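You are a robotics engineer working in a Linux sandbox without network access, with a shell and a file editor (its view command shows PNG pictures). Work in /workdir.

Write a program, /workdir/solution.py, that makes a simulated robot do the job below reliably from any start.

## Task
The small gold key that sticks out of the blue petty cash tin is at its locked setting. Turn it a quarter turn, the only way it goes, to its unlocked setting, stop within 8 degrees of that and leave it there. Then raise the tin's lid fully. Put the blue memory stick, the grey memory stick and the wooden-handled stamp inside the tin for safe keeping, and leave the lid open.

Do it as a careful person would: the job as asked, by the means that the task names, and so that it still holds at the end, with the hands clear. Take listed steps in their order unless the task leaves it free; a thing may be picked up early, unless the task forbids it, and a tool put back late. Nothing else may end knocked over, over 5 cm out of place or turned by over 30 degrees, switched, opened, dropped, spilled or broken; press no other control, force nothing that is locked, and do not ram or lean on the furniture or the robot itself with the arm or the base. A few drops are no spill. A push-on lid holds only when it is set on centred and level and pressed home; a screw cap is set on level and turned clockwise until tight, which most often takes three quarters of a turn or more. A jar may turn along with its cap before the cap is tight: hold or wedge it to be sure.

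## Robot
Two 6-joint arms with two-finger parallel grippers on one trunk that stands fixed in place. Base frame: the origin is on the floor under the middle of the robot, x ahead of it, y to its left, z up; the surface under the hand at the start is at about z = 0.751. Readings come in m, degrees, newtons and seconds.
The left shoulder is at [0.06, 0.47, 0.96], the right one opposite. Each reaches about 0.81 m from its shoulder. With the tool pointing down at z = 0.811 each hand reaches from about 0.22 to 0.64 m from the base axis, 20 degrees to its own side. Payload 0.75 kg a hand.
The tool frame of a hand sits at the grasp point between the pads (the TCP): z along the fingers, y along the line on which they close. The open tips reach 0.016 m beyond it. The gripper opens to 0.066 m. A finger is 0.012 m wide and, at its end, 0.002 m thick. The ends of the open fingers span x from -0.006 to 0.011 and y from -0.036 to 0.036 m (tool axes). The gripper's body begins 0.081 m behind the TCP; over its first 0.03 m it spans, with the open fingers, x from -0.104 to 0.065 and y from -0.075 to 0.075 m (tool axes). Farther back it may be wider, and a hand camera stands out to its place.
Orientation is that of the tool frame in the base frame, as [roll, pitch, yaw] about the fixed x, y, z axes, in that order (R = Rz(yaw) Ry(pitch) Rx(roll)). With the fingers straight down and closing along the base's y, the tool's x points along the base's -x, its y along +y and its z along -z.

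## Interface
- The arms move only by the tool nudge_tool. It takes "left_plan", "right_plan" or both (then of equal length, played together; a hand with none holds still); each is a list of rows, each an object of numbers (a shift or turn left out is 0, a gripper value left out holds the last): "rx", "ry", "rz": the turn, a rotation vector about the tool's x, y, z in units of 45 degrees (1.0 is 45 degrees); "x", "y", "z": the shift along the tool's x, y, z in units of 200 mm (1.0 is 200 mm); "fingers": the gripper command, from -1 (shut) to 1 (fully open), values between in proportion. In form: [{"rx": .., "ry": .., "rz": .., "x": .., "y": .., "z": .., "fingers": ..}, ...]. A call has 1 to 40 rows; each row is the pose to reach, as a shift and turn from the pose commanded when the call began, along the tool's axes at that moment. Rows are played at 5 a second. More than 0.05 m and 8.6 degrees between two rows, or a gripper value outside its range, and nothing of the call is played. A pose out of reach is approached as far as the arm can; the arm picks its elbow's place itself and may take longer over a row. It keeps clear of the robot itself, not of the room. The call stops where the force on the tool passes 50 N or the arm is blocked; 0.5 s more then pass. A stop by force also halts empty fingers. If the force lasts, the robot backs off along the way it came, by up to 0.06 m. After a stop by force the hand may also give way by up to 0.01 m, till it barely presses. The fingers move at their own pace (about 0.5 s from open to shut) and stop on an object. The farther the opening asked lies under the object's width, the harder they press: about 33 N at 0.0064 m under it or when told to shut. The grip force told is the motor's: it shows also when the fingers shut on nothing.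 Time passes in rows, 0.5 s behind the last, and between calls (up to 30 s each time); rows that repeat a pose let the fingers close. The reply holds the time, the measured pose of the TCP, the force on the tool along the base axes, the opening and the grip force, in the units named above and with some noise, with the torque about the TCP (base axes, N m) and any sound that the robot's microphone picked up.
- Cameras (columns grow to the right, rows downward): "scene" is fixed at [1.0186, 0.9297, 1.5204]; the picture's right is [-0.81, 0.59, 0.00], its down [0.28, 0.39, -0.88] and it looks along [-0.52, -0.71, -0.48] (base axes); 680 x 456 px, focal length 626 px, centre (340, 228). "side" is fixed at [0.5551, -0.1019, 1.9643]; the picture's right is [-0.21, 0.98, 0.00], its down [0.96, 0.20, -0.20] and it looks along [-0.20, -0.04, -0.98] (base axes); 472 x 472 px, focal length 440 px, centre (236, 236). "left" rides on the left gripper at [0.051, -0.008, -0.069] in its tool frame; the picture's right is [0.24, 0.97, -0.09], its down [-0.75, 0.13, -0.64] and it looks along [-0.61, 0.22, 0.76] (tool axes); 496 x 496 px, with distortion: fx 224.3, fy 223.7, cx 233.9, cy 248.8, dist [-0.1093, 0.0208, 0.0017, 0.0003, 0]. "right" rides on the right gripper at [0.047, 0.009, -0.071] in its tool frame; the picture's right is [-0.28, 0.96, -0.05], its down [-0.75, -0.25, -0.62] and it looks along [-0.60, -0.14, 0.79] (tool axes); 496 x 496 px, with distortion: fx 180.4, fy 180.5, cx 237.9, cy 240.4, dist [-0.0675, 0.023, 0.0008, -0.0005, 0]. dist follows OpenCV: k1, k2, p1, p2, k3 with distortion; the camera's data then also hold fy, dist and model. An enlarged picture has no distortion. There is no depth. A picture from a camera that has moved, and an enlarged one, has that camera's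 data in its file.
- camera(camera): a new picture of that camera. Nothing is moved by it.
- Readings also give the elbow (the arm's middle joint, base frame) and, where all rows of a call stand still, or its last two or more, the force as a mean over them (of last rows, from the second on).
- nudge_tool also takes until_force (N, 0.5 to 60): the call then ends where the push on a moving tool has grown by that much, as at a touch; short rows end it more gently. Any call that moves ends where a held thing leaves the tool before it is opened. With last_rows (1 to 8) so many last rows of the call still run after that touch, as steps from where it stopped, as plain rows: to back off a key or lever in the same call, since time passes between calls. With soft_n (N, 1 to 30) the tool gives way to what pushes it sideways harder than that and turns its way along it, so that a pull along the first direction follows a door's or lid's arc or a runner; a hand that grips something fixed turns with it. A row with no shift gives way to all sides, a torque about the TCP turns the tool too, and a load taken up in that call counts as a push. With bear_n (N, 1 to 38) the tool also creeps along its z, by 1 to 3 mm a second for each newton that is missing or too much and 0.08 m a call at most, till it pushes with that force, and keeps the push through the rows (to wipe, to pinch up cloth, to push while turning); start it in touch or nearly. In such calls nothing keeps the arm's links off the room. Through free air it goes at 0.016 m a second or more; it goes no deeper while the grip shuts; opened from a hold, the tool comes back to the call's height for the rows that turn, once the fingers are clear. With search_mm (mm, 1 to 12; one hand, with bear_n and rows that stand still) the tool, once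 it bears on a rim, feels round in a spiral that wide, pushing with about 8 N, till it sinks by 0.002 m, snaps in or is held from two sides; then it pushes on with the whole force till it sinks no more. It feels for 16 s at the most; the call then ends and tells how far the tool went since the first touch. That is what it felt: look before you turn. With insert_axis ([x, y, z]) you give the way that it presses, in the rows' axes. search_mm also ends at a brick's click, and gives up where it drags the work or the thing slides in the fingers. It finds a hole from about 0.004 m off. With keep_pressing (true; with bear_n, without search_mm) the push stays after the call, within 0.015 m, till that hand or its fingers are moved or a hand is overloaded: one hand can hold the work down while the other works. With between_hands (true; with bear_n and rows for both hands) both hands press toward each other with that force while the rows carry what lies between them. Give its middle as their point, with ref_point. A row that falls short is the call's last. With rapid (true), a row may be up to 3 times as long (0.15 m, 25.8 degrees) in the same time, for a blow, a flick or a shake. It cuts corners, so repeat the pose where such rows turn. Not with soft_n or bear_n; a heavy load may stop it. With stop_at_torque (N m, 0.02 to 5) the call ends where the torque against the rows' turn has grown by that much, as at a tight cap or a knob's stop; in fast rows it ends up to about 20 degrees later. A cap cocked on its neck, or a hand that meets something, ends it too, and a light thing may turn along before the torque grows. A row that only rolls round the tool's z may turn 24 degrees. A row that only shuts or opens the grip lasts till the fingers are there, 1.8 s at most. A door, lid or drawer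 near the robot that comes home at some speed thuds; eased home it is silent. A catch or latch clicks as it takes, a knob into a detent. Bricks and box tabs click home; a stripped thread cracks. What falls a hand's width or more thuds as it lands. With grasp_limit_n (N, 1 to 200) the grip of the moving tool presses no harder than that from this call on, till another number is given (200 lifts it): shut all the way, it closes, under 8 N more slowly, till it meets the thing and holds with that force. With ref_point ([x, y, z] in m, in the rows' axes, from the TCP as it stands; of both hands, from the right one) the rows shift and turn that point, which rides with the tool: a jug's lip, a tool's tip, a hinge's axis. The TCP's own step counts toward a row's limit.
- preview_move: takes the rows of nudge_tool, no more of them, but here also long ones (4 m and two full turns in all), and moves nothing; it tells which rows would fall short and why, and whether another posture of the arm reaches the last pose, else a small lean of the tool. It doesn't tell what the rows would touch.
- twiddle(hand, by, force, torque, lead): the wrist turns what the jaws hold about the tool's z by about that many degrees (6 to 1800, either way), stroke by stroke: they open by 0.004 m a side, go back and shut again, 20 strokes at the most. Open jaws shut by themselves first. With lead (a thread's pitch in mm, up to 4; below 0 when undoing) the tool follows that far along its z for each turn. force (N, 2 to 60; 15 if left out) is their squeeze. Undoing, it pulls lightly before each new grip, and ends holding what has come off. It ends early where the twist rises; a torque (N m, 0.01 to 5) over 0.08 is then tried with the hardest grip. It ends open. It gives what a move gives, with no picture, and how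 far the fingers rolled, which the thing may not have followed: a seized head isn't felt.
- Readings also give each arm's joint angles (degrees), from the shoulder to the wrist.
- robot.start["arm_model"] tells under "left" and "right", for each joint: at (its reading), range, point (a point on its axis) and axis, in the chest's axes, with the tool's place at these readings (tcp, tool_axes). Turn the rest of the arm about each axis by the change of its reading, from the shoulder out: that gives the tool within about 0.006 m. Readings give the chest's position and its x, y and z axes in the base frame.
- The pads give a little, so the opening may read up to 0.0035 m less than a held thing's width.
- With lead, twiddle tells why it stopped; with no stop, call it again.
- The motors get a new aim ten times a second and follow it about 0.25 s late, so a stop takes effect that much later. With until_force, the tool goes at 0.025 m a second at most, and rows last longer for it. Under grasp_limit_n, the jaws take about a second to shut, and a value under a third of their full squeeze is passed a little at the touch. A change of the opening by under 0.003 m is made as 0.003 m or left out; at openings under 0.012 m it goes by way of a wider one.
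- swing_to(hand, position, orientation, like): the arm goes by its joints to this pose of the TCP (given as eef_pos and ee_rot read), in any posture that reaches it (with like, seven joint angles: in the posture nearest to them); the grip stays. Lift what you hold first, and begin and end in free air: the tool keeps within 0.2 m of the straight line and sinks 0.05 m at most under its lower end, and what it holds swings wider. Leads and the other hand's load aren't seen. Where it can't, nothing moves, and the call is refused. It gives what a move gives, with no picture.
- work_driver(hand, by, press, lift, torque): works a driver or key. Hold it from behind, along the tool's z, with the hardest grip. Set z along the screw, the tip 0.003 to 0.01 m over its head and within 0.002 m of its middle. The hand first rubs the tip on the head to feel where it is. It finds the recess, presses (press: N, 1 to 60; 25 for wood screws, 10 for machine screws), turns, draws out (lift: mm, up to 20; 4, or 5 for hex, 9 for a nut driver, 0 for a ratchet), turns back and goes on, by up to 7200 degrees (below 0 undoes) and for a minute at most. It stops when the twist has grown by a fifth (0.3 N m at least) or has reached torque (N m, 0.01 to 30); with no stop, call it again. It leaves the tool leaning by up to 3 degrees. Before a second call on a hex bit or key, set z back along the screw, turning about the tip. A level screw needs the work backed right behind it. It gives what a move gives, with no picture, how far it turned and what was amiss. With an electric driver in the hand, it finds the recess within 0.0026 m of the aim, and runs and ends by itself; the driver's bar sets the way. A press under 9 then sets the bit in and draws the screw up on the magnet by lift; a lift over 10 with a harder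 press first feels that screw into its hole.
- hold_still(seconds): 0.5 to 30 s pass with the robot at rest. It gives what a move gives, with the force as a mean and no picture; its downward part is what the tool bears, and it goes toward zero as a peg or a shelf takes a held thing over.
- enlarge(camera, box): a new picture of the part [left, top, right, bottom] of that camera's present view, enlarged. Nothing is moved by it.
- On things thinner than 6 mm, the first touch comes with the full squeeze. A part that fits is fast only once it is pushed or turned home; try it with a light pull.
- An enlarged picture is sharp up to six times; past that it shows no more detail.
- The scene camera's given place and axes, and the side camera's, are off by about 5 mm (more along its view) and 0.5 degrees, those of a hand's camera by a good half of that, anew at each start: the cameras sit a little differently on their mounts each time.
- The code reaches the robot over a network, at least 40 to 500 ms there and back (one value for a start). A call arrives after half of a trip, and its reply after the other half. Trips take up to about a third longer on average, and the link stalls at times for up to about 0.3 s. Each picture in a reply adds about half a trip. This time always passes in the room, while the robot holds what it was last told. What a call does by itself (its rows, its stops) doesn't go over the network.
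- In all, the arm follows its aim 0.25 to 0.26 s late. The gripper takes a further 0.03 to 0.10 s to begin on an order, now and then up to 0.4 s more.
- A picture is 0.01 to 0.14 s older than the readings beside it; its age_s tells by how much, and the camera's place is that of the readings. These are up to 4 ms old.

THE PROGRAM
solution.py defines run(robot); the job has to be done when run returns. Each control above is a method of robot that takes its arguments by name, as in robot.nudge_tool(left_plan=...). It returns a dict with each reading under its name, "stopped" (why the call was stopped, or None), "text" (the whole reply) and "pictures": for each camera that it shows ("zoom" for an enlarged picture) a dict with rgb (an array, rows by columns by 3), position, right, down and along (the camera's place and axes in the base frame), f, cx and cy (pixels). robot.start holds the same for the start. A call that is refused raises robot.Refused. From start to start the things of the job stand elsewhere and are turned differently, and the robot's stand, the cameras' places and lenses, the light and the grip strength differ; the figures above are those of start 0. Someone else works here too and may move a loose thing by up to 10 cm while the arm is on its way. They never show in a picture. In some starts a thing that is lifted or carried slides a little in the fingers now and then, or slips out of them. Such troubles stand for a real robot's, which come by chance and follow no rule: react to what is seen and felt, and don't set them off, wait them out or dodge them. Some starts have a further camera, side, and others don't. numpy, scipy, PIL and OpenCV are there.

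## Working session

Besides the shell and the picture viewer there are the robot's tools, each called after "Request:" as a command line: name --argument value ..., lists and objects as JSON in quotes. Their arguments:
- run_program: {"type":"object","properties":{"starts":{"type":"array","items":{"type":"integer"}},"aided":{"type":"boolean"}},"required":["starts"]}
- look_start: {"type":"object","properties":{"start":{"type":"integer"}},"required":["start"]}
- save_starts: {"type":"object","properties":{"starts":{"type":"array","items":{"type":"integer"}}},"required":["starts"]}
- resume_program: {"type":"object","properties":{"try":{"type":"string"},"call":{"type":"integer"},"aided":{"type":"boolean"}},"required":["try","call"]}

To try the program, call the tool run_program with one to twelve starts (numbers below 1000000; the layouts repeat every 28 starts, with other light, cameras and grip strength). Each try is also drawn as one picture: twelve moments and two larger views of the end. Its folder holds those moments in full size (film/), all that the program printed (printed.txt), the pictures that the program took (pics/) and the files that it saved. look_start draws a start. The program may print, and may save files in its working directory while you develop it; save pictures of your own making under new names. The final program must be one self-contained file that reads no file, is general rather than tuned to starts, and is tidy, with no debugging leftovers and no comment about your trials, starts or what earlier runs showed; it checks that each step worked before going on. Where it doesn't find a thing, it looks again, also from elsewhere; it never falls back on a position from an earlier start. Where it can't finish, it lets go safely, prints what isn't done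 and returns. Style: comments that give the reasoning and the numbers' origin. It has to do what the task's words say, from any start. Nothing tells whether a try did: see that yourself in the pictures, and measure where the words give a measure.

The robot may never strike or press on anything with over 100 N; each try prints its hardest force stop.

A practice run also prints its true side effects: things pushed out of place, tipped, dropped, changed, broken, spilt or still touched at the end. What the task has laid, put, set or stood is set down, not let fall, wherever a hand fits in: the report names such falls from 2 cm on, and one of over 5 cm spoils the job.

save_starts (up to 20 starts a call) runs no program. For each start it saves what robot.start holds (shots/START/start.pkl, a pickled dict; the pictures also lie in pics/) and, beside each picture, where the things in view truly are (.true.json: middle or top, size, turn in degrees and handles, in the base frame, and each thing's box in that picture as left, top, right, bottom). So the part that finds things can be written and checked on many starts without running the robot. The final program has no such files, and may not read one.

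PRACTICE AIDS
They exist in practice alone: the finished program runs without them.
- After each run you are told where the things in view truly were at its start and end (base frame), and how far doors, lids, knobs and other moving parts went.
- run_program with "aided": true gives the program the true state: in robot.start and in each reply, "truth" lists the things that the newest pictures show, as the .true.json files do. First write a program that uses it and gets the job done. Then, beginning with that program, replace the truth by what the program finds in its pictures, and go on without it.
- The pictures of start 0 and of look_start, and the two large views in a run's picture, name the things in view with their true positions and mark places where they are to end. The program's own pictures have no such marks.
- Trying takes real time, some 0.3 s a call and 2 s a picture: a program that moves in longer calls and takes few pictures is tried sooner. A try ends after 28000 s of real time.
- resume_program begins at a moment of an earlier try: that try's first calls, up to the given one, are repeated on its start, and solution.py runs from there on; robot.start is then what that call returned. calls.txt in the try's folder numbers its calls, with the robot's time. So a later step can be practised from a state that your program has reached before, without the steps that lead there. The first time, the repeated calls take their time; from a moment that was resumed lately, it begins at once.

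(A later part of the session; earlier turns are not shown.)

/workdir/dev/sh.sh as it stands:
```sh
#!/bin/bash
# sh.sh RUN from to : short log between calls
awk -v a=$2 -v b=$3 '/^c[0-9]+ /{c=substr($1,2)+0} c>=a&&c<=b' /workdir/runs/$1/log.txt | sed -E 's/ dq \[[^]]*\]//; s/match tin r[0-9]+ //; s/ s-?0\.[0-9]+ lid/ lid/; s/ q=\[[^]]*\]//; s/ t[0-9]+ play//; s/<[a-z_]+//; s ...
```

```bash
cd /workdir && cat dev/drop.py dev/hooks.py dev/t_down.py dev/load.py; python dev/dg.py 048 | cut -c1-220 | head -120
```

```text
# ---- practice only: let things fall, to exercise the recovery
_rng = np.random.default_rng()
_DROPS = {'blue memory stick': 2, 'grey memory stick': 2, 'stamp': 1}
_put_in = Job.put_in
def _dropping(j):
    th = j.held[0]; arm = j.arm
    if not _DROPS[th.name]: return _put_in(j)
    _DROPS[th.name] -= 1
    over_tin = _DROPS[th.name] == 0 and _rng.random() < .6
    pose = j.lifted(j.plan_place()[0]) if over_tin else arm.raised(j.held[2], UP * .1)
    if th is not j.stamp: pose = arm.raised(pose, UP * (.035 if over_tin else .09))
    j.travel(pose)
    axis = (arm.now * j.held[1]).R[:, 0]
    for a in ((80, -80, 65, -65, 50, -50) if th is not j.stamp else (15, -15)):
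        p = Pose(arm.now.p, rot(axis, a) @ arm.now.R)
        if j.choose(lambda: [arm.now, arm.now.toward(p, .5), p], [(0, ())], j.ground_boxes(th) + j.tin_boxes(), .03)[1] < 30:
            arm.move(p, speed=.16); break
    log('DROP', th.name, over_tin, a)
    arm.grip(.045); arm.move(pose, speed=.16, width=0)
    raise Stopped('dropped for practice')
Job.put_in = _dropping


# ---- development hooks
import pickle as _pk, traceback as _tb, sys as _sys
np.set_printoptions(precision=4, suppress=True, linewidth=250)
_S = dict(n=0, truth={}, t=0, calls=0, log=None)
def log(*a):
    if _S['log'] is None: _S['log'] = open('log.txt', 'w')
    _S['log'].write(' '.join(' '.join(map(str, a)).split()) + '\n'); _S['log'].flush()
def _who(k=2):
    f = _sys._getframe(k); o = []
    while f and len(o) < 3:
        if f.f_code.co_name not in ('w', 'go', 'move', 'play', 'send', 'sweep', 'sweep_to', 'run', '<genexpr>', '<lambda>') and f.f_code.co_filename == log.__code__.co_filename: o.append(f.f_code.co_name)
        f = f.f_back
    return '<'.join(o[:2])
class _Robot:
    def __init__(s, r): s._r = r; s.start = r.start; s.Refused = r.Refused; s._t(r.start)
    def _t(s, r):
        for t in r.get('truth') or []: _S['truth'][t['name']] = t
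        _S['t'] = r.get('t', _S['t']); _S['last'] = r
    def __getattr__(s, k):
        def call(**kw):
            try: r = getattr(s._r, k)(**kw)
            except s.Refused as e: log('REFUSED', k, e); raise
            _S['calls'] += 1; s._t(r)
            x = [l for l in r['text'].split('\n') if l.startswith('heard')]
            if x or r['stopped']: log('!!', k, r['stopped'], x)
            return r
        return call
def _wrap(cls, name, after):
    f = getattr(cls, name)
    def w(self, *a, **k):
        r = f(self, *a, **k); after(self, r, *a, **k); return r
    setattr(cls, name, w)
def _play(s, r, path, *a, **k):
    g = s.pose(path[-1]); n = s.now
    log(f"c{_S['calls']} t{_S['t']:.0f} play {_who()} n={len(path)} p={n.p.round(3)} err={((n.p-g.p)*1000).round(1)} {n.gap(g)[1]:.1f}d q={s.q.round(0)} F={np.array(_S['last'][s.side+'_wrist_force']).round(0)} w={s.width} gf={_S['last'].get(s.side+'_finger_force')} tw={s.twist:.2f}")
    _S.setdefault('moves', []).append(dict(path=np.array(path), q=s.q, F=np.array(_S['last'][s.side+'_wrist_force']), who=_who(), ok=r))
_wrap(Arm, 'play', _play)
_wrap(Arm, 'grip', lambda s, r, *a, **k: log(f"c{_S['calls']} grip {a} w={s.width} gf={_S['last'].get(s.side+'_finger_force')} p={s.now.p} F={np.array(_S['last'][s.side+'_wrist_force']).round(0)}"))
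def _pic(j, v, kind="hand", *a, **k):
    _S['n'] += 1; v.n = _S['n']; arm = j.arm
    pic = dict(_S['last']['pictures']['zoom'])
    d = dict(pic=pic, cam=arm.side if kind == 'hand' else kind, truth=dict(_S['truth']), now=_S['last'].get('truth'), x=j.belief.x.copy(), cov=j.belief.cov.copy(), who=_who())
    if arm: d.update(p=arm.reading.p, R=arm.reading.R, q=arm.read_q, w=arm.width)
    _pk.dump(d, open('v%02d.pkl' % v.n, 'wb')); log(f"c{_S['calls']} PIC v{v.n:02d} {kind} {_who()}")
_wrap(Job, 'picture', _pic)
def _truth():
    T = _S['truth']
    if 'petty cash tin' not in T: return ''
    t = T['petty cash tin']; g = lambda n: T.get(n, {}).get('now')
    return f"TRUE {t['centre'][:2]} {t['foot_top_z'][0]} {wrap(t['yaw']+180)} tilt{t['tilt']} lid {g('petty cash tin lid')} lock {g('petty cash tin lock')}" + _keyout()
def _keyout():
    T = _S['truth']
    try: return " k%.0f" % (1000 * np.linalg.norm(np.subtract(T['petty cash key']['centre'], T['petty cash tin lock']['pivot'])) - 21)
    except KeyError: return ""
def _match(b, r, v, fe, reach):
    f, q = r; o = ''
    if v.kind == 'hand':
        t0 = b.tin.inverse() * b.set_camera(v).tool; t1 = f.tin.inverse() * f.set_camera(v).tool
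        o = f"tip {(t1([PAD_X,0,TIP])*1000).round(1)} innov {((t1.p-t0.p)*1000).round(1)} dq {f.x[:6].round(1)}"
    log(f"   match {fe.__name__[:3]} r{reach:.0f} q={q:.2f} tin {f.x[6:9].round(3)} {f.x[9]:.1f} s{f.x[10]:.3f} lid {f.x[11]:.1f} key {f.x[12]:.1f} {o} {_truth()}")
_wrap(Belief, 'match', _match)
_wrap(Job, 'choose', lambda j, r, *a, **k: 3 < r[1] < 150 and 'grasp' not in _who() and 'place' not in _who() and log('   choose', _who(), r[0], round(r[1], 1)))
_TN = {'blue memory stick': 'backup memory stick', 'grey memory stick': 'archive memory stick', 'stamp': 'paid stamp'}
def _tt(th):
    t = _S['truth'].get(_TN[th.name])
    return f"TRUE {np.round(t['centre'],3)} z0 {t['foot_top_z'][0]} yaw {t['yaw']} tilt {t['tilt']}" if t else ''
def _spot(j, r, th, v, c, rad):
    log(f"   spot {th.name[:5]} {r}", f"{th.middle().round(3)} z0 {th.level:.3f} yaw {heading(th.pose.R[:,0]):.0f} up {th.pose.R[2,2]:.1f}" if r else '', 'sc', _S.get('sc'), _tt(th)); _S['sc'] = []
_wrap(Job, 'spot', _spot)
def _sight(cls):
    f = cls.sightings
    def w(self, *a, **k):
        r = list(f(self, *a, **k)); _S.setdefault('sc', []).extend(round(float(x[0]), 2) for x in r); return r
    cls.sightings = w
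_sight(Stick); _sight(Stamp)
def _ori(p): return f"z{p.R[:,2].round(2)} y{p.R[:,1].round(2)}"
_wrap(Job, 'plan_grasp', lambda j, r, th: log(f"   grasp {th.name[:5]} cost {r[1]:.1f} open {r[2]:.3f} {r[0][0].p.round(3)} {_ori(r[0][0])}"))
_wrap(Job, 'plan_place', lambda j, r: log(f"   place cost {r[1]:.1f} {j.belief.tin.local(r[0].p).round(3)} {_ori(r[0])}"))
_fi = Failure.__init__
def _finit(s, *a): log('FAILURE', type(s).__name__, *a); _fi(s, *a)
Failure.__init__ = _finit
_run = run
def run(robot):
    try: _run(_Robot(robot))
    except BaseException: log('CRASH', _tb.format_exc()); raise
    finally:
        log('END t', _S['t'], 'calls', _S['calls'], 'pics', _S['n']); _pk.dump(_S.get('moves'), open('moves.pkl', 'wb'))
exec(open('/workdir/dev/load.py').read())
from multiprocessing import Pool
def one(f):
    d=ld(f); b=Belief(); b.x=d['x']; v=b.set_camera(view_of(d))
    if v.kind=='hand': hide_fingers(v)
    T={k[0]:d['truth'][k] for k in('backup memory stick','archive memory stick') if k in d['truth']}
    if T: M=b.tin*true_tin(d['truth']).inverse()
    K=Stick('s',None); K.tumbled=True; S=[]; tin=b.tin
    blocked=v.cover(tin(box_corners(-REAMS,REAMS*[1,1,0])-[0,.02,0]),*[b.placed(c,p) for p,c in BLUE_PARTS]); it=lambda P:np.all(np.abs(tin.local(P)[...,:2])<[.115,.074],-1)
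    for c,r,po in [(tin([0,.15,-.104]),.3,lambda P:(sample(blocked.view(np.uint8),v.project(P)[None])[0]==0)&~it(P)),(tin([0,0,.004]),.14,it)]:
        for s,p in K.sightings(v,c,r,po): S.append((s,p,K.dbg))
    o=f"{f.split('start')[1][:-4]:8}"; seen=[]
    for s,p,(e_,l,bl,g,cs,G,ib,sc,*more) in sorted(S,key=lambda s:-s[0]):
        k=min(T,key=lambda k:np.linalg.norm(M(T[k]['centre'])-p.p),default='?')
        if T and (np.linalg.norm(M(T[k]['centre'])-p.p)>.022 or abs(wrap(heading(p.R[:,0])-T[k]['yaw']-90,180))>20): k='X'
        if (s<.35 and k in 'X?') or any(np.linalg.norm(p.p-q)<.015 for q in seen): continue
        seen.append(p.p)
        if k in 'ab' and l>.17: o+=f" | {k}^{s:.2f}"; continue
        o+=f" | {k} {s:.2f} R{e_:.2f} {(tin.local(p.p)*100).round().astype(int)} L{l:.2f} b{bl:.2f}{'B' if ib else ''} g{g:.2f} S{sc:.0f} "+' '.join(f'{m:.2f}' for m in more)
    return ' '.join(o.replace('0.','.').split())
if __name__=='__main__':
    for o in Pool(2).map(one,sys.argv[1:]): print(o)
import glob,pickle,json,numpy as np,cv2,sys,time
from PIL import Image
np.set_printoptions(precision=4,suppress=True,linewidth=200)
for _f in sorted(glob.glob('/workdir/src/*.py')):
    exec(compile(open(_f).read(),_f,'exec'))
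def ld(f): return pickle.load(open(f,'rb'))
def true_tin(T):
    t=T['petty cash tin']; p=np.array(t['centre']); p[2]=t['foot_top_z'][0]
    return level_pose(p,t['yaw']+180)
def shot(s):
    T={}
    for f in glob.glob(f'/workdir/shots/{s}/pics/*.true.json'):
        for t in json.load(open(f))['things']: T[t['name']]=t
    return ld(f'/workdir/shots/{s}/start.pkl'),T
SHOTS=sorted(int(f.split('/')[-1]) for f in glob.glob('/workdir/shots/*'))
def mont(ims,cols,out='/workdir/dev/m1.png',size=None):
    ims=[np.clip(i,0,255).astype(np.uint8) for i in ims]
    ims=[np.dstack([i]*3) if i.ndim==2 else i for i in ims]
    if size: ims=[cv2.resize(i,(size,int(size*i.shape[0]/i.shape[1])),interpolation=cv2.INTER_AREA) for i in ims]
    w=max(i.shape[1] for i in ims);h=max(i.shape[0] for i in ims)
    W=np.zeros((-(-len(ims)//cols)*h,cols*w,3),np.uint8)
    for j,i in enumerate(ims): W[(j//cols)*h:(j//cols)*h+i.shape[0],(j%cols)*w:(j%cols)*w+i.shape[1]]=i
    Image.fromarray(W).save(out)
def dots(im,px,c,r=1):
    for x,y in np.reshape(px,(-1,2)): cv2.circle(im,(int(round(x)),int(round(y))),r,c,-1)
class FakeArm(Linkage):
    def __init__(s,d):
        super().__init__(ld('/workdir/shots/0/start.pkl'),d['cam']); s.reading=Pose(d['p'],d['R']); s.read_q=s.solve([s.reading])[0]; s.width=d['w']
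def view_of(d):
    return View(d['pic'],'hand',FakeArm(d)) if d['cam'] in('left','right') else View(d['pic'],d['cam'])
def draw_tin(v,b,reach=3):
    b.set_camera(v); im=v.rgb.copy(); im[v.hidden]*=[1,.6,.6]
    for part,c in BLUE_PARTS+METAL_PARTS:
        cv2.polylines(im,[cv2.convexHull(np.clip(v.project(b.placed(c,part)),-1e4,1e4).astype(np.float32)).round().astype(np.int32)],True,(255,255,0),1)
    dots(im,tin_edges(v,b,reach)[2],(255,0,0),1); return im
start0 K2/0.0k0 T-.04 K41/30.7k0 T.33 K102/89.9k0 L8/8.1 w13 b0 b0 w17 <<c53 FAILURE Stopped dropped for practice>> SEARCH b0 b0 w17 P2 <<c80 FAILURE Stopped dropped for practice>> SEARCH SEARCH SEARCH SEARCH SEARCH SEAR
start22 lowq(,0.54) lowq(,0.54) lowq(,0.54) K14/0.0k0 T-.05 K46/40.6k-1 T.35 K102/90.0k0 L9/8.1 w12 b4 b4 w17 <<c54 FAILURE Stopped dropped for practice>> SEARCH b2 b2 w17 P1 <c78 thud> <<c80 FAILURE Stopped dropped for 
start46 K6/0.0k1 T.25 K-1/0.0k0 T-.01 K18/35.1k0 T.30 K100/90.0k0 L9/7.4 w12 b1 b0 w17 <c67 thud> <<c69 FAILURE Stopped dropped for practice>> SEARCH b2 b1 w17 P1 <c87 thud> <<c89 FAILURE Stopped dropped for practice>> S
start9 K1/0.0k1 T-.03 K47/43.2k0 T.26 K101/90.0k0 L9/8.6 w13 b3 b2 <<c47 FAILURE Failure it has moved>> SEARCH b0 b0 w17 <c61 thud> <<c63 FAILURE Stopped dropped for practice>> SEARCH b1 b0 w17 P1 <<c82 FAILURE Stopped d
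```

```bash
cd /workdir && python dev/dg.py 048 | sed 's/FAILURE //g; s/Stopped dropped for practice/DROP/g; s/Failure //g; s/SEARCH/S/g'; echo; grep -E "DROP|spot|FAILURE|grasp " runs/048_start0/log.txt | cut -c1-200 | head -70
```

```text
start0 K2/0.0k0 T-.04 K41/30.7k0 T.33 K102/89.9k0 L8/8.1 w13 b0 b0 w17 <<c53 DROP>> S b0 b0 w17 P2 <<c80 DROP>> S S S S S S g12 g0 w17 <<c112 DROP>> S g184 <<c115 the hand can't get at it>> S g186 <<c117 the hand can't get at it>> S g188 <<c119 the hand can't get at it>> S g189 <<c121 the hand can't get at it>> <<c121 it couldn't be put in>> S s0 s0 w28 <c134 thud> <<c136 DROP>> S s0 s0 w28 P4 lowq(c153,0.48) S K100/89.9k0 END t 310.4 calls 171 pics 39
start22 lowq(,0.54) lowq(,0.54) lowq(,0.54) K14/0.0k0 T-.05 K46/40.6k-1 T.35 K102/90.0k0 L9/8.1 w12 b4 b4 w17 <<c54 DROP>> S b2 b2 w17 P1 <c78 thud> <<c80 DROP>> S g6 g0 w17 <c98 thud> <<c100 DROP>> S g121 <<c103 the hand can't get at it>> S S s0 s0 w28 <c117 thud> <<c119 DROP>> S s1 s1 <<c127 it has moved>> S s1 s1 <<c134 it has moved>> S s1 s1 <<c141 it has moved>> S s1 s1 <<c148 it has moved>> <<c148 it couldn't be put in>> K101/90.0k0 END t 305.9 calls 156 pics 38
start46 K6/0.0k1 T.25 K-1/0.0k0 T-.01 K18/35.1k0 T.30 K100/90.0k0 L9/7.4 w12 b1 b0 w17 <c67 thud> <<c69 DROP>> S b2 b1 w17 P1 <c87 thud> <<c89 DROP>> S g13 g7 w17 <<c109 DROP>> S g118 <<c112 the hand can't get at it>> S g14 g21 g46 <<c121 it has moved>> S g128 <<c123 the hand can't get at it>> S g129 <<c125 the hand can't get at it>> <<c125 it couldn't be put in>> s0 s0 w28 P0 <<c138 DROP>> S K94/90.0k0 END t 321.6 calls 148 pics 33
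start9 K1/0.0k1 T-.03 K47/43.2k0 T.26 K101/90.0k0 L9/8.6 w13 b3 b2 <<c47 it has moved>> S b0 b0 w17 <c61 thud> <<c63 DROP>> S b1 b0 w17 P1 <<c82 DROP>> S g5 g0 w17 <c101 thud> <<c103 DROP>> S g12 g1 g1 g1 <<c117 Stopped something is in the arm's way>> <<c117 Stopped something is in the arm's way>> <<c117 Stopped something is in the arm's way>> <<c117 Stopped something is in the arm's way>> <<c117 it couldn't be put in>> <<c117 Stopped something is in the arm's way>> s0 <<c117 Stopped something is in the arm's way>> <<c117 Stopped something is in the arm's way>> <<c117 Stopped something is in the arm's way>> <<c117 Stopped something is in the arm's way>> <<c117 Stopped something is in the arm's way>> <<c117 it couldn't be put in>> <<c117 Stopped something is in the arm's way>> <<c117 Stopped something is in the arm's way>> <<c117 Stopped something is in the arm's way>> <<c117 Stopped something is in the arm's way>> <<c117 a pose is out of the arm's reach>> <<c117 Stopped something is in the arm's way>> <<c117 a pose is out of the arm's reach>> <<c117 Stopped something is in the arm's way>> <<c117 a pose is out of the arm's reach>> <<c117 Stopped something is in the arm's way>> END t 260.6 calls 134 pics 26

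spot blue True [0.425 0.229 0.748] z0 0.744 yaw -177 up 1.0 sc [1.09] TRUE [0.429 0.224 0.755] z0 0.751 yaw 93.0 tilt 90
spot grey True [0.676 0.216 0.748] z0 0.744 yaw -179 up 1.0 sc [0.98] TRUE [0.678 0.212 0.755] z0 0.751 yaw 91.0 tilt 90
spot stamp False sc [] TRUE [0.303 0.22 0.79 ] z0 0.751 yaw 86.0 tilt 0
spot blue True [0.431 0.229 0.748] z0 0.744 yaw -177 up 1.0 sc [1.09] TRUE [0.429 0.224 0.755] z0 0.751 yaw 93.0 tilt 90
spot grey True [0.682 0.217 0.748] z0 0.744 yaw -178 up 1.0 sc [0.98] TRUE [0.678 0.212 0.755] z0 0.751 yaw 91.0 tilt 90
spot stamp False sc [] TRUE [0.303 0.22 0.79 ] z0 0.751 yaw 86.0 tilt 0
grasp blue cost 0.5 open 0.034 [0.432 0.229 0.762] z[ 0.42 0.03 -0.91] y[-0.06 1. 0. ]
spot stamp False sc [] TRUE [0.303 0.22 0.79 ] z0 0.751 yaw 86.0 tilt 0
spot blue True [0.43 0.227 0.748] z0 0.744 yaw -177 up 1.0 sc [1.05] TRUE [0.429 0.224 0.755] z0 0.751 yaw 93.0 tilt 90
grasp blue cost 0.0 open 0.034 [0.43 0.227 0.762] z[ 0.42 0.03 -0.91] y[-0.06 1. 0. ]
spot stamp False sc [] TRUE [0.303 0.22 0.79 ] z0 0.751 yaw 86.0 tilt 0
spot blue True [0.43 0.227 0.748] z0 0.744 yaw -178 up 1.0 sc [0.98] TRUE [0.429 0.224 0.755] z0 0.751 yaw 93.0 tilt 90
DROP blue memory stick False 80
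FAILURE Stopped dropped for practice
spot blue True [0.433 0.231 0.751] z0 0.747 yaw -177 up 1.0 sc [1.09] TRUE [0.431 0.225 0.755] z0 0.751 yaw 93.0 tilt 90
grasp blue cost 0.5 open 0.034 [0.434 0.231 0.765] z[ 0.42 0.02 -0.91] y[-0.05 1. 0. ]
spot stamp False sc [] TRUE [0.303 0.22 0.79 ] z0 0.751 yaw 86.0 tilt 0
spot blue True [0.43 0.229 0.751] z0 0.747 yaw -177 up 1.0 sc [1.1] TRUE [0.431 0.225 0.755] z0 0.751 yaw 93.0 tilt 90
grasp blue cost 0.0 open 0.034 [0.431 0.229 0.765] z[ 0.42 0.02 -0.91] y[-0.05 1. 0. ]
spot stamp False sc [] TRUE [0.303 0.22 0.79 ] z0 0.751 yaw 86.0 tilt 0
spot blue True [0.429 0.228 0.751] z0 0.747 yaw -177 up 1.0 sc [1.08] TRUE [0.431 0.225 0.755] z0 0.751 yaw 93.0 tilt 90
DROP blue memory stick True 80
FAILURE Stopped dropped for practice
spot blue False sc [0.26, 0.27, 0.29, 0.26] TRUE [ 0.473 -0.052 0.863] z0 0.859 yaw 82.0 tilt 90
spot blue False sc [0.28, 0.28, 0.35, 0.3, 0.34, 0.14] TRUE [ 0.473 -0.052 0.863] z0 0.859 yaw 82.0 tilt 90
spot blue False sc [0.1, 0.09, 0.08, 0.16] TRUE [ 0.473 -0.052 0.863] z0 0.859 yaw 82.0 tilt 90
spot blue False sc [0.19, 0.28, 0.23] TRUE [ 0.473 -0.052 0.863] z0 0.859 yaw 82.0 tilt 90
spot blue False sc [0.32, 0.24, 0.41, 0.28, 0.4] TRUE [ 0.473 -0.052 0.863] z0 0.859 yaw 82.0 tilt 90
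spot blue True [0.551 0.011 0.856] z0 0.852 yaw -165 up 1.0 sc [0.25, 0.22, 0.27, 0.6, 0.23, 0.24, 0.2, 0.12, 0.13, 0.2, 0.12] TRUE [ 0.473 -0.052 0.863] z0 0.859 yaw 82.0 tilt 90
grasp grey cost 11.6 open 0.034 [0.681 0.217 0.762] z[ 0.5 0.02 -0.87] y[-0.03 1. 0. ]
spot stamp False sc [] TRUE [0.303 0.22 0.79 ] z0 0.751 yaw 86.0 tilt 0
spot grey True [0.678 0.221 0.753] z0 0.749 yaw -179 up 1.0 sc [0.99] TRUE [0.678 0.212 0.755] z0 0.751 yaw 91.0 tilt 90
grasp grey cost 0.1 open 0.034 [0.678 0.221 0.767] z[ 0.5 0.01 -0.87] y[-0.02 1. 0. ]
spot stamp False sc [] TRUE [0.303 0.22 0.79 ] z0 0.751 yaw 86.0 tilt 0
spot grey True [0.677 0.221 0.753] z0 0.749 yaw -178 up 1.0 sc [0.94, 0.56] TRUE [0.678 0.212 0.755] z0 0.751 yaw 91.0 tilt 90
DROP grey memory stick False 80
FAILURE Stopped dropped for practice
spot grey True [0.792 0.147 0.753] z0 0.749 yaw 86 up 1.0 sc [0.24, 0.33, 0.64, 0.25, 0.48, 0.45, 0.5, 0.33, 0.64, 0.5, 0.4, 0.44, 0.48, 0.45, 0.46, 0.4, 0.38, 0.41, 0.52, 0.39, 0.34, 0.32, 0.27, 0.36
grasp grey cost 184.4 open 0.034 [0.791 0.142 0.767] z[ 0.1 -0.09 -0.99] y[ 0.99 -0.07 0.1 ]
FAILURE Failure the hand can't get at it
spot grey True [0.794 0.144 0.753] z0 0.749 yaw 85 up 1.0 sc [0.42, 0.69, 0.7, 0.47, 0.22, 0.42, 0.39, 0.39, 0.28, 0.29, 0.3, 0.29, 0.38, 0.13] TRUE [0.794 0.135 0.755] z0 0.751 yaw 174.0 tilt 90
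grasp grey cost 185.8 open 0.034 [0.792 0.139 0.767] z[ 0.1 -0.1 -0.99] y[ 0.99 -0.09 0.1 ]
FAILURE Failure the hand can't get at it
spot grey True [0.795 0.147 0.752] z0 0.748 yaw 84 up 1.0 sc [0.45, 0.7, 0.23, 0.7, 0.49, 0.46, 0.39, 0.28, 0.28, 0.17, 0.32, 0.29, 0.38, 0.13] TRUE [0.794 0.135 0.755] z0 0.751 yaw 174.0 tilt 90
grasp grey cost 187.5 open 0.034 [0.793 0.142 0.767] z[ 0.09 -0.1 -0.99] y[ 0.99 -0.1 0.1 ]
FAILURE Failure the hand can't get at it
spot grey True [0.795 0.144 0.752] z0 0.748 yaw 85 up 1.0 sc [0.41, 0.7, 0.25, 0.71, 0.49, 0.3, 0.4, 0.29, 0.17, 0.28, 0.29, 0.29, 0.4, 0.12] TRUE [0.794 0.135 0.755] z0 0.751 yaw 174.0 tilt 90
grasp grey cost 189.0 open 0.034 [0.792 0.138 0.767] z[ 0.1 -0.1 -0.99] y[ 0.99 -0.09 0.1 ]
FAILURE Failure the hand can't get at it
FAILURE Failure it couldn't be put in
spot stamp True [0.302 0.225 0.787] z0 0.748 yaw 85 up 1.0 sc [0.88] TRUE [0.303 0.22 0.79 ] z0 0.751 yaw 86.0 tilt 0
grasp stamp cost 0.0 open 0.057 [0.302 0.222 0.81 ] z[ 0. -0.42 -0.91] y[1. 0. 0.]
spot stamp True [0.301 0.225 0.787] z0 0.748 yaw -93 up 1.0 sc [0.92, 0.72] TRUE [0.303 0.22 0.79 ] z0 0.751 yaw 86.0 tilt 0
grasp stamp cost 0.0 open 0.057 [0.301 0.222 0.81 ] z[ 0. -0.42 -0.91] y[1. 0. 0.]
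spot stamp True [0.3 0.226 0.787] z0 0.748 yaw -94 up 1.0 sc [0.91] TRUE [0.303 0.22 0.79 ] z0 0.751 yaw 86.0 tilt 0
DROP stamp False 15
FAILURE Stopped dropped for practice
spot stamp True [0.432 0.221 0.763] z0 0.748 yaw 90 up 0.0 sc [0.88] TRUE [0.435 0.213 0.766] z0 0.75 yaw 89.0 tilt 89
grasp stamp cost 0.4 open 0.057 [0.458 0.221 0.766] z[ 0.33 -0.09 -0.94] y[0.26 0.97 0. ]
spot stamp True [0.432 0.219 0.763] z0 0.748 yaw 89 up 0.0 sc [0.91] TRUE [0.435 0.213 0.766] z0 0.75 yaw 89.0 tilt 89
grasp stamp cost 0.0 open 0.057 [0.458 0.219 0.766] z[ 0.42 -0.01 -0.91] y[0.02 1. 0. ]
spot stamp True [0.431 0.218 0.763] z0 0.748 yaw 89 up 0.0 sc [0.9] TRUE [0.435 0.213 0.766] z0 0.75 yaw 89.0 tilt 89
spot stamp False sc [] TRUE [0.49 0.006 0.876] z0 0.86 yaw 6.0 tilt 89
spot stamp True [0.492 0.01 0.868] z0 0.852 yaw 7 up 0.0 sc [0.7, 0.78] TRUE [0.49 0.006 0.876] z0 0.86 yaw 6.0 tilt 89
```

```bash
cd /workdir && cat src/30_arm.py; sh dev/sh.sh 048_start9 108 122 | cut -c1-230 | head -50
```

```text
# ---------------------------------------------------------------- the arm

OPEN = 0.066   # the gripper's full opening
TIP = 0.016    # how far the fingertips reach beyond the TCP
PAD_X = 0.003  # the middle of the pads lies this far along the tool's x


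def finger_corners(width, side, length):
    """The end of a finger, a wedge, in tool axes; side is -1 or 1."""
    return np.array([[PAD_X + s * (0.005 + 0.255 * d),
                      side * (width / 2 + 0.0535 * d + outer * (0.0017 + 0.242 * d)), TIP - d]
                     for d in (0, length) for s in (-1, 1) for outer in (0, 1)])


def hand_points(width):
    """Points, at most 12 mm apart, all over the hand with its fingers so far open (tool axes)."""
    points = [[PAD_X + s * (0.005 + 0.255 * d), side * (width / 2 + 0.002 + 0.3 * d + 3 * d * d), TIP - d]
              for d in np.linspace(0, 0.06, 7) for s in (-1, -0.3, 0.3, 1) for side in (-1, 1)]
    for low, high in (([-0.02, -0.075, -0.092], [0.022, 0.075, -0.066]),   # the fingers' rail
                      ([0.03, -0.02, -0.09], [0.068, 0.02, -0.066]),       # the hand camera
                      ([-0.104, -0.022, -0.135], [-0.05, 0.022, -0.088]),  # the block opposite it
                      ([-0.03, -0.03, -0.22], [0.03, 0.03, -0.1])):        # motor and wrist
        grid = np.array(list(itertools.product(*[np.linspace(a, b, int((b - a) / 0.012) + 2)
                                                 for a, b in zip(low, high)])))
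        points += list(grid[box_distance(grid, np.array(low), np.array(high)) > -1e-6])
    return np.array(points)


class Linkage:
    """The kinematics of one arm: waist, shoulder, elbow and a wrist whose three axes meet."""

    # The joints' axes with all of them at zero, where forearm and hand point straight up.
    AXES = np.array([-UP, Y, Y, -UP, Y, -UP])

    def __init__(self, start, side):
        model = start["arm_model"][side]
        self.low, self.high = np.delete(model["range"], 2, 0).T  # the third reading never moves
        shoulder, elbow, wrist = np.array(model["point"])[[1, 3, 5]]
        self.lengths = np.linalg.norm([elbow - shoulder, wrist - elbow, model["tcp"] - wrist], axis=1)
        self.shoulder = shoulder + start["chest position"]
        # The upper arm is cranked, so the arm is straight where the elbow reads this angle.
        bend = np.degrees(np.arccos(unit(elbow - shoulder) @ unit(wrist - elbow)))
        self.crank = model["at"][3] - bend

    def chain(self, q):
        """The tool's pose, and a point and the direction of each joint's axis."""
        upper, fore, hand = self.lengths
        links = [0 * UP, rot(Y, self.crank) @ UP * upper, UP * fore, 0 * UP, 0 * UP, UP * hand]
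        R, points, axes = np.eye(3), [self.shoulder], []
        for axis, angle, link in zip(self.AXES, q, links):
            axes.append(R @ axis)
            R = R @ turn(axis * angle)
            points.append(points[-1] + R @ link)
        return Pose(points[-1], R), np.array(points[:-1]), np.array(axes)

    def pose(self, q):
        return self.chain(q)[0]

    def solve(self, poses):
        """The joint angles along a path, elbow up; out of reach, those of the arm stretched that way."""
        upper, fore, hand = self.lengths
        R = np.array([pose.R for pose in poses])
        wrist = np.array([pose.p for pose in poses]) - hand * R[:, :, 2] - self.shoulder
        far = np.linalg.norm(wrist, axis=1)
        waist = np.arctan2(wrist[:, 1], wrist[:, 0])
        bend = np.arccos(np.clip((far ** 2 - upper ** 2 - fore ** 2) / (2 * upper * fore), -1, 1))
        lean = np.arccos(wrist[:, 2] / far) - np.arctan2(fore * np.sin(bend), upper + fore * np.cos(bend))
        M = Rotation.from_euler("ZY", np.c_[waist, lean + bend]).inv().as_matrix() @ R
        q = np.c_[-waist, lean, bend, -np.arctan2(M[:, 1, 2], M[:, 0, 2]),
                  np.arccos(np.clip(M[:, 2, 2], -1, 1)), -np.arctan2(M[:, 2, 1], -M[:, 2, 0])]
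        return np.degrees(np.unwrap(q, axis=0)) + [0, -self.crank, self.crank, 0, 0, 0]

    def room(self, path):
        """The fewest degrees left on a path to a joint's limit, or to a straight elbow or wrist."""
        return min((path - self.low).min(), (self.high - path).min(),
                   (path[:, 2].min() - self.crank - 9) / 3, (path[:, 4].min() - 12) / 2)

    def raised(self, pose, by):
        """A pose shifted, and drawn toward the shoulder if that would take it out of reach."""
        upper, fore, hand = self.lengths
        wrist = pose([0, 0, -hand]) - self.shoulder
        most = max(np.linalg.norm(wrist), 0.96 * (upper + fore))
        wrist += by
        excess = np.linalg.norm(wrist[:2]) - np.sqrt(max(most ** 2 - wrist[2] ** 2, 0.04))
        return pose.shifted(by - unit(wrist * [1, 1, 0]) * max(excess, 0))

    def weight(self, q):
        """The torque of the arm's own weight on each joint, in N m."""
        pose, points, axes = self.chain(q)
        loads = [(8.3, points[2], 2), (5.9, points[4], 3), (8.8, pose([0, 0, -0.1]), 6)]
        return sum(newtons * np.sum(np.cross(at - points, UP) * axes, axis=1) * (np.arange(6) < joints)
                   for newtons, at, joints in loads)


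class Arm(Linkage):
    """Moves one arm to true poses, allowing for sag, friction and misread joint angles."""

    # Measured on each joint: it gives by SAG degrees per N m of weight, and friction holds it
    # short of its aim by DRAG degrees plus LOADED_DRAG per N m.
    SAG = np.array([0, 0.155, 0.10, 0.46, 0.6, 0])
    DRAG = np.array([0.17, 0.64, 0.45, 0.2, 0.3, 0.2])
    LOADED_DRAG = np.array([0, 0.055, 0, 0.04, 0, 0])

    def __init__(self, robot, side):
        super().__init__(robot.start, side)
        self.robot, self.side = robot, side
        self.misread = np.zeros(6)  # true joint angles less those read; learnt from the pictures
        self.read(robot.start)
        self.at_start = self.reading
        self.aim = None  # the pose last commanded, from which the rows of a call count

    def read(self, reply):
        def value(name):
            return reply[f"{self.side}_{name}"]
        self.reading = Pose(value("eef_pos"),
                            Rotation.from_euler("xyz", value("ee_rot"), degrees=True).as_matrix())
        self.read_q = self.solve([self.reading])[0]
        self.width = value("grip_width")
        self.twist = self.reading.R[:, 2] @ value("torque")  # friction alone shows as up to 0.1 N m
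        return reply

    @property
    def q(self):
        return self.read_q + self.misread

    @property
    def now(self):
        return self.pose(self.q)

    def room(self, path):
        """The limits hold both for the true angles and for those read."""
        return min(super().room(path), super().room(path - self.misread))

    def command_for(self, q, way):
        """The pose to command so that the joints, turning the given ways, get to q."""
        weight = self.weight(q)
        return self.pose(q - self.misread + self.SAG * weight
                         + (self.DRAG + self.LOADED_DRAG * np.abs(weight)) * way)

    def take_aim(self):
        """Command the present pose outright, for when the last aim isn't known."""
        self.aim = self.command_for(self.q, 0)
        with warnings.catch_warnings():
            warnings.simplefilter("ignore")  # a level tool is in gimbal lock, which does no harm
            angles = Rotation.from_matrix(self.aim.R).as_euler("xyz", degrees=True)
        try:
            self.read(self.robot.swing_to(hand=self.side, position=self.aim.p.tolist(),
                                          orientation=angles.tolist()))
        except self.robot.Refused:
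            self.aim = self.reading

    def send(self, rows, aim, **how):
        stopped = self.read(self.robot.nudge_tool(**{self.side + "_plan": rows}, **how))["stopped"]
        self.aim = None if stopped else aim
        if stopped:
            raise Stopped(stopped)

    def play(self, path, width=None, rapid=False):
        """Go through these joint angles, one a row."""
        if self.aim is None:
            self.take_aim()
        aims, last = [self.aim], self.q
        for q in path:
            before, aim = aims[-1], self.command_for(q, np.clip((q - last) / 0.08, -1, 1))
            shift, angle = before.gap(aim)
            # A row may go 0.05 m and 8.6 degrees, a rapid one three times as far.
            parts = int(max(shift / 0.045, angle / 8.5) / (3 if rapid else 1)) + 1
            aims += [before.toward(aim, (k + 1) / parts) for k in range(parts)]
            last = q
        for first in range(1, len(aims), 40):
            rows = []
            for aim in aims[first:first + 40]:
                step = self.aim.inverse() * aim
                numbers = np.r_[step.p / 0.2, rotvec(step.R) / 45].tolist()
                rows.append(dict(zip(("x", "y", "z", "rx", "ry", "rz"), numbers)))
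                if width is not None:
                    rows[-1]["fingers"] = 2 * width / OPEN - 1
            self.send(rows, aim, rapid=rapid)
        if self.now.gap(self.pose(last))[0] > 0.025:  # friction alone leaves it half as far off
            raise Stopped("something is in the arm's way")

    def move(self, *goals, speed=0.12, width=None):
        """Go in straight lines through the goals, at so many m/s (and 250 degrees to the metre)."""
        poses = [self.now]
        for goal in goals:
            start = poses[-1]
            shift, angle = start.gap(goal)
            rows = int(max(shift, angle / 250) / speed * 5) + 1
            poses += [start.toward(goal, (k + 1) / rows) for k in range(rows)]
        path = self.solve(poses)
        if self.room(path) < min(-2.5, self.room(path[:1])):
            raise Failure("a pose is out of the arm's reach")
        self.play(path[1:], width)

    def settle(self, goal, within=0.0012):
        """Work the hand up to a pose against the joints' friction."""
        for _ in range(3):
            shift, angle = self.now.gap(goal)
            if shift < within and angle < 1.5:
                break
            self.move(goal)

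    def grip(self, width, force=200):
        self.send([{"fingers": 2 * width / OPEN - 1}], self.aim, grasp_limit_n=force)


c108 PIC v23 hand glance
spot stamp True [0.304 0.216 0.777] z0 0.739 yaw 108 up 1.0 sc [0.84] TRUE [0.304 0.214 0.781] z0 0.742 yaw 108.0 tilt 0
spot grey True [0.147 0.173 0.743] z0 0.739 yaw -88 up 1.0 sc [0.45, 0.59, 0.29, 0.35, 0.09, 0.26, 0.27, 0.29, 0.3, 0.43, 0.45] TRUE [ 0.674 -0.083 0.746] z0 0.742 yaw -93.0 tilt 90
grasp grey cost 1.3 open 0.034 [0.149 0.173 0.759] z[-0.11 0.42 -0.9 ] y[-0.99 -0.03 0.1 ]
c110 travel n=50 p=[0.149 0.176 0.86 ] err=[0.7 2.5 1.6] 0.4d F=[ 1. -2. 6.] w=0.0659
c111 PIC v24 hand glance
spot stamp False sc [] TRUE [0.304 0.214 0.781] z0 0.742 yaw 108.0 tilt 0
spot grey True [0.297 0.309 0.743] z0 0.739 yaw -171 up 1.0 sc [0.3, 0.23, 0.21, 0.32, 0.32, 0.34, 0.73, 0.25, 0.28, 0.29, 0.23, 0.24] TRUE [ 0.674 -0.083 0.746] z0 0.742 yaw -93.0 tilt 90
grasp grey cost 0.7 open 0.034 [0.304 0.31 0.757] z[-0.42 -0.06 -0.91] y[ 0.15 -0.99 0. ]
c113 travel n=51 p=[0.303 0.309 0.857] err=[-0.6 -1. -0.3] 0.3d F=[ 2. -1. 6.] w=0.0659
c114 PIC v25 hand glance
spot stamp True [0.303 0.214 0.777] z0 0.739 yaw -74 up 1.0 sc [0.85] TRUE [0.304 0.214 0.781] z0 0.742 yaw 108.0 tilt 0
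spot grey True [0.15 0.264 0.743] z0 0.739 yaw 91 up 1.0 sc [0.78, 0.83, 0.32, 0.45, 0.85, 0.38, 0.32, 0.18, 0.56, 0.57, 0.29, 0.17, 0.8, 0.52, 0.82, 0.83, 0.35] TRUE [ 0.674 -0.083 0.746] z0 0.742 yaw -93.0 tilt 90
grasp grey cost 0.8 open 0.034 [0.15 0.259 0.757] z[-0. 0.34 -0.94] y[-1. -0.01 0. ]
c116 travel n=52 p=[0.151 0.258 0.857] err=[ 1. -0.3 0.7] 0.2d F=[ 0. -2. 6.] w=0.0659
c117 PIC v26 hand glance
spot stamp False sc [] TRUE [0.304 0.214 0.781] z0 0.742 yaw 108.0 tilt 0
spot grey True [0.209 0.39 0.743] z0 0.739 yaw -91 up 1.0 sc [0.31, 0.61, 0.67, 0.69, 0.38, 0.6, 0.7, 0.7, 0.38, 0.59, 0.63, 0.58, 0.58] TRUE [ 0.674 -0.083 0.746] z0 0.742 yaw -93.0 tilt 90
FAILURE Stopped something is in the arm's way
FAILURE Stopped something is in the arm's way
FAILURE Stopped something is in the arm's way
FAILURE Stopped something is in the arm's way
FAILURE Failure it couldn't be put in
FAILURE Stopped something is in the arm's way
grasp stamp cost 0.0 open 0.057 [0.303 0.211 0.8 ] z[ 0. -0.42 -0.91] y[1. 0. 0.]
FAILURE Stopped something is in the arm's way
FAILURE Stopped something is in the arm's way
FAILURE Stopped something is in the arm's way
FAILURE Stopped something is in the arm's way
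FAILURE Stopped something is in the arm's way
FAILURE Failure it couldn't be put in
FAILURE Stopped something is in the arm's way
FAILURE Stopped something is in the arm's way
FAILURE Stopped something is in the arm's way
FAILURE Stopped something is in the arm's way
FAILURE Failure a pose is out of the arm's reach
FAILURE Stopped something is in the arm's way
FAILURE Failure a pose is out of the arm's reach
FAILURE Stopped something is in the arm's way
FAILURE Failure a pose is out of the arm's reach
FAILURE Stopped something is in the arm's way
END t 260.6 calls 134 pics 26
```

```bash
cd /workdir && sed -n 116,124p runs/048_start9/calls.txt | cut -c1-400; ls runs/048_start9 | head -60 | tr '\n' ' '; cat runs/048_start9/printed.txt | head
```

```text
116 225.2 s nudge_tool
117 225.3 s enlarge
118 227.3 s nudge_tool
119 235.4 s nudge_tool
120 237.0 s nudge_tool
121 238.6 s nudge_tool
122 240.2 s nudge_tool
123 243.8 s nudge_tool
124 245.8 s nudge_tool
calls.txt film film.png log.txt moves.pkl pics printed.txt solution.py v01.pkl v02.pkl v03.pkl v04.pkl v05.pkl v06.pkl v07.pkl v08.pkl v09.pkl v10.pkl v11.pkl v12.pkl v13.pkl v14.pkl v15.pkl v16.pkl v17.pkl v18.pkl v19.pkl v20.pkl v21.pkl v22.pkl v23.pkl v24.pkl v25.pkl v26.pkl Leaving the grey memory stick: it couldn't be put in.
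Leaving the stamp: it couldn't be put in.
Giving up: something is in the arm's way.
Not done: putting the grey memory stick into the tin.
Not done: putting the stamp into the tin.
```

View /workdir/runs/048_start9/film.png

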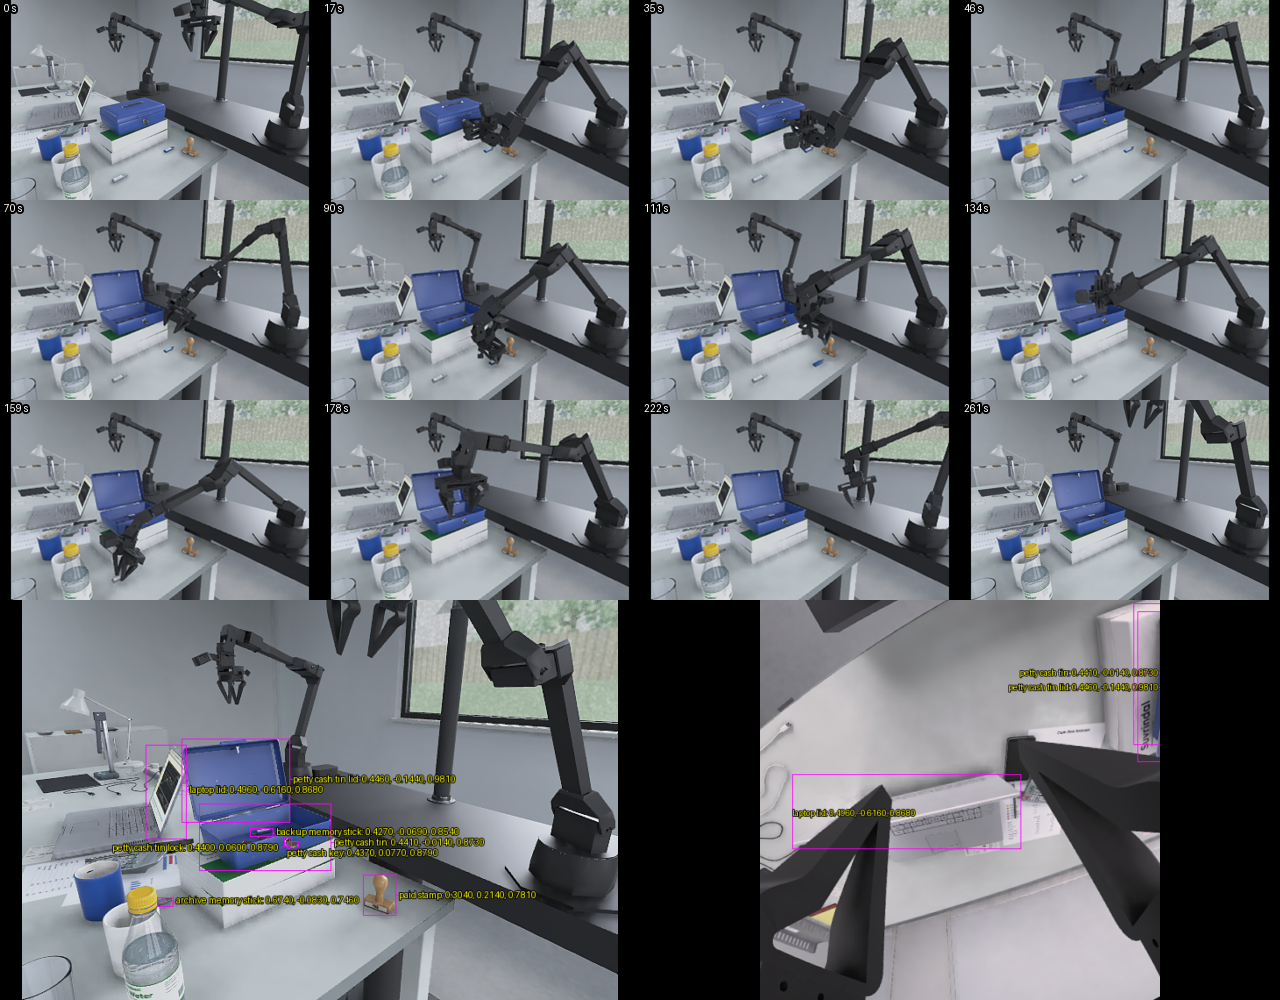

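```bash
cd /workdir && cat src/20_view.py | sed -n 1,131p
```

```text
# ---------------------------------------------------------------- pictures

class View:
    """An undistorted picture with the pose of its camera (axes: right, down, along)."""

    def __init__(self, picture, kind, arm=None):
        self.kind, self.arm = kind, arm
        self.rgb = np.array(picture["rgb"], np.float32)
        self.height, self.width = self.rgb.shape[:2]
        self.f, self.centre = picture["f"], np.array([picture["cx"], picture["cy"]]) - 0.5
        u, _, vt = np.linalg.svd(np.column_stack([picture[k] for k in ("right", "down", "along")]))
        self.pose = self.mount = Pose(picture["position"], u @ vt)
        if kind == "hand":
            self.read_q, self.opening, self.tool = arm.read_q, arm.width, arm.reading
            self.mount = arm.reading.inverse() * self.pose
        self.hidden = np.zeros((self.height, self.width), bool)
        # Desk, paper and walls are grey or white, so the commonest hue among the bright,
        # pale pixels is the camera's colour cast.
        few = self.rgb[::4, ::4].reshape(-1, 3) + 1
        pale = few[(few.max(1) < 1.5 * few.min(1)) & (few.mean(1) > 70) & (few.max(1) < 252)]
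        if len(pale) > 200:
            self.rgb /= np.median(pale / pale.mean(1, keepdims=True), axis=0)
        self.grey = self.rgb.mean(2)
        r, g, b = np.moveaxis(cv2.GaussianBlur(self.rgb, (0, 0), 0.8), 2, 0)
        # Ratios don't change with the light; the 20 keeps the grain of dark parts out.
        self.blue = (b - np.maximum(r, g)) / (b + 20)
        self.warm = (r - b) / (r + 20)

    def project(self, points):
        local = self.pose.local(points)
        return local[..., :2] / np.maximum(local[..., 2:], 0.005) * self.f + self.centre

    def ray(self, pixels):
        flat = (np.asarray(pixels, float) - self.centre) / self.f
        return np.concatenate([flat, np.ones(flat.shape[:-1] + (1,))], -1) @ self.pose.R.T

    def on_level(self, pixels, z):
        """Where the rays of these pixels meet the level plane at height z."""
        ray = self.ray(pixels)
        return self.pose.p + ray * (z - self.pose.p[2]) / np.minimum(ray[..., 2:], -1e-3)

    def scale(self, point):
        """Pixels per metre at a point."""
        return self.f / max(self.pose.local(point)[2], 0.005)

    def shows(self, pixels, margin=1):
        x, y = pixels[..., 0], pixels[..., 1]
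        inside = (x >= margin) & (y >= margin) & (x < self.width - margin) & (y < self.height - margin)
        return inside & ~self.hidden[np.clip(y, 0, self.height - 1).astype(int),
                                     np.clip(x, 0, self.width - 1).astype(int)]

    def paint(self, *solids):
        """Convex solids, each given by its corners, painted over each other with 1, 2, 3 and so on."""
        canvas = np.zeros((self.height, self.width), np.uint8)
        for number, corners in enumerate(solids, 1):
            hull = cv2.convexHull(np.clip(self.project(corners), -1e4, 1e4).astype(np.float32))
            cv2.fillConvexPoly(canvas, np.round(hull * 8).astype(np.int32), number, shift=3)
        return canvas

    def cover(self, *solids):
        return self.paint(*solids) > 0

    def closeup(self, point, radius):
        """What the camera would show if it were turned toward a point, at one pixel a millimetre."""
        near, way = copy.copy(self), point - self.pose.p
        near.pose, near.f = Pose(self.pose.p, frame(way, self.pose.R[:, 0])), 1000 * np.linalg.norm(way)
        near.height = near.width = int(2000 * radius)
        near.centre = np.full(2, near.width / 2)
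        pixels = self.project(self.pose.p + near.ray(np.indices((near.width, near.height)).T))
        near.grey, near.blue, near.warm = (sample(image, pixels) for image in (self.grey, self.blue, self.warm))
        near.hidden = ~self.shows(pixels)
        return near


def sample(image, pixels):
    return ndimage.map_coordinates(image, [pixels[..., 1], pixels[..., 0]], order=1, mode="nearest")


def shading(image, mask):
    """The smooth part of an image, from the pixels of a mask."""
    total, weight = (cv2.GaussianBlur(np.float32(part), (0, 0), 12) for part in (image * mask, mask))
    return total / (weight + 1e-6)


def grow(mask, by):
    """A mask widened (or, below zero, narrowed) by so many pixels."""
    size = 2 * int(round(abs(by))) + 1
    disc = cv2.getStructuringElement(cv2.MORPH_ELLIPSE, (size, size))
    return (cv2.dilate if by > 0 else cv2.erode)(mask.astype(np.uint8), disc) > 0


def blobs(mask, least):
    """The connected parts of a mask that have at least so many pixels, largest first."""
    count, labels, stats, _ = cv2.connectedComponentsWithStats(mask.astype(np.uint8))
    order = sorted(range(1, count), key=lambda i: -stats[i, cv2.CC_STAT_AREA])
    return [labels == i for i in order if stats[i, cv2.CC_STAT_AREA] >= least]


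def pixels_of(mask):
    return np.argwhere(mask)[:, ::-1].astype(float)


def outline(view, pose, corners, spacing):
    """Points of a convex solid (in its own axes) along its outline, and the outward normals."""
    pixels = view.project(pose(corners))
    order = cv2.convexHull(pixels.astype(np.float32), returnPoints=False).ravel()
    order = np.append(order, order[0])
    sides = np.diff(pixels[order], axis=0)
    lengths = np.linalg.norm(sides, axis=1) + 1e-9
    run = np.append(0, np.cumsum(lengths))
    at = np.linspace(0, run[-1], int(np.clip(run[-1] / spacing, 24, 500)), endpoint=False)
    i = np.searchsorted(run, at, side="right") - 1
    part = ((at - run[i]) / lengths[i])[:, None]
    normals = sides[i] @ [[0, -1], [1, 0]] / lengths[i, None]
    normals *= np.sign(np.sum(normals * (pixels[order[i]] - pixels.mean(0)), axis=1))[:, None]
    return corners[order[i]] * (1 - part) + corners[order[i + 1]] * part, normals


def best_on_lines(score, steps, least):
    """Where the score peaks along each search line, nearer peaks first, and on which lines it does."""
    best = np.argmax(score * np.exp(-(steps / steps[-1]) ** 2), axis=1)
    peak = np.take_along_axis(score, best[:, None], 1)
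    weight = np.maximum(score - 0.6 * peak, 0) * (np.abs(steps - steps[best, None]) < 2.1)
    return weight @ steps / (weight.sum(1) + 1e-9), peak[:, 0] > least


def jacobian(function, x, steps):
    base = function(x)
    return np.stack([(function(x + d) - base) / d.sum() for d in np.diag(steps)], -1)
```

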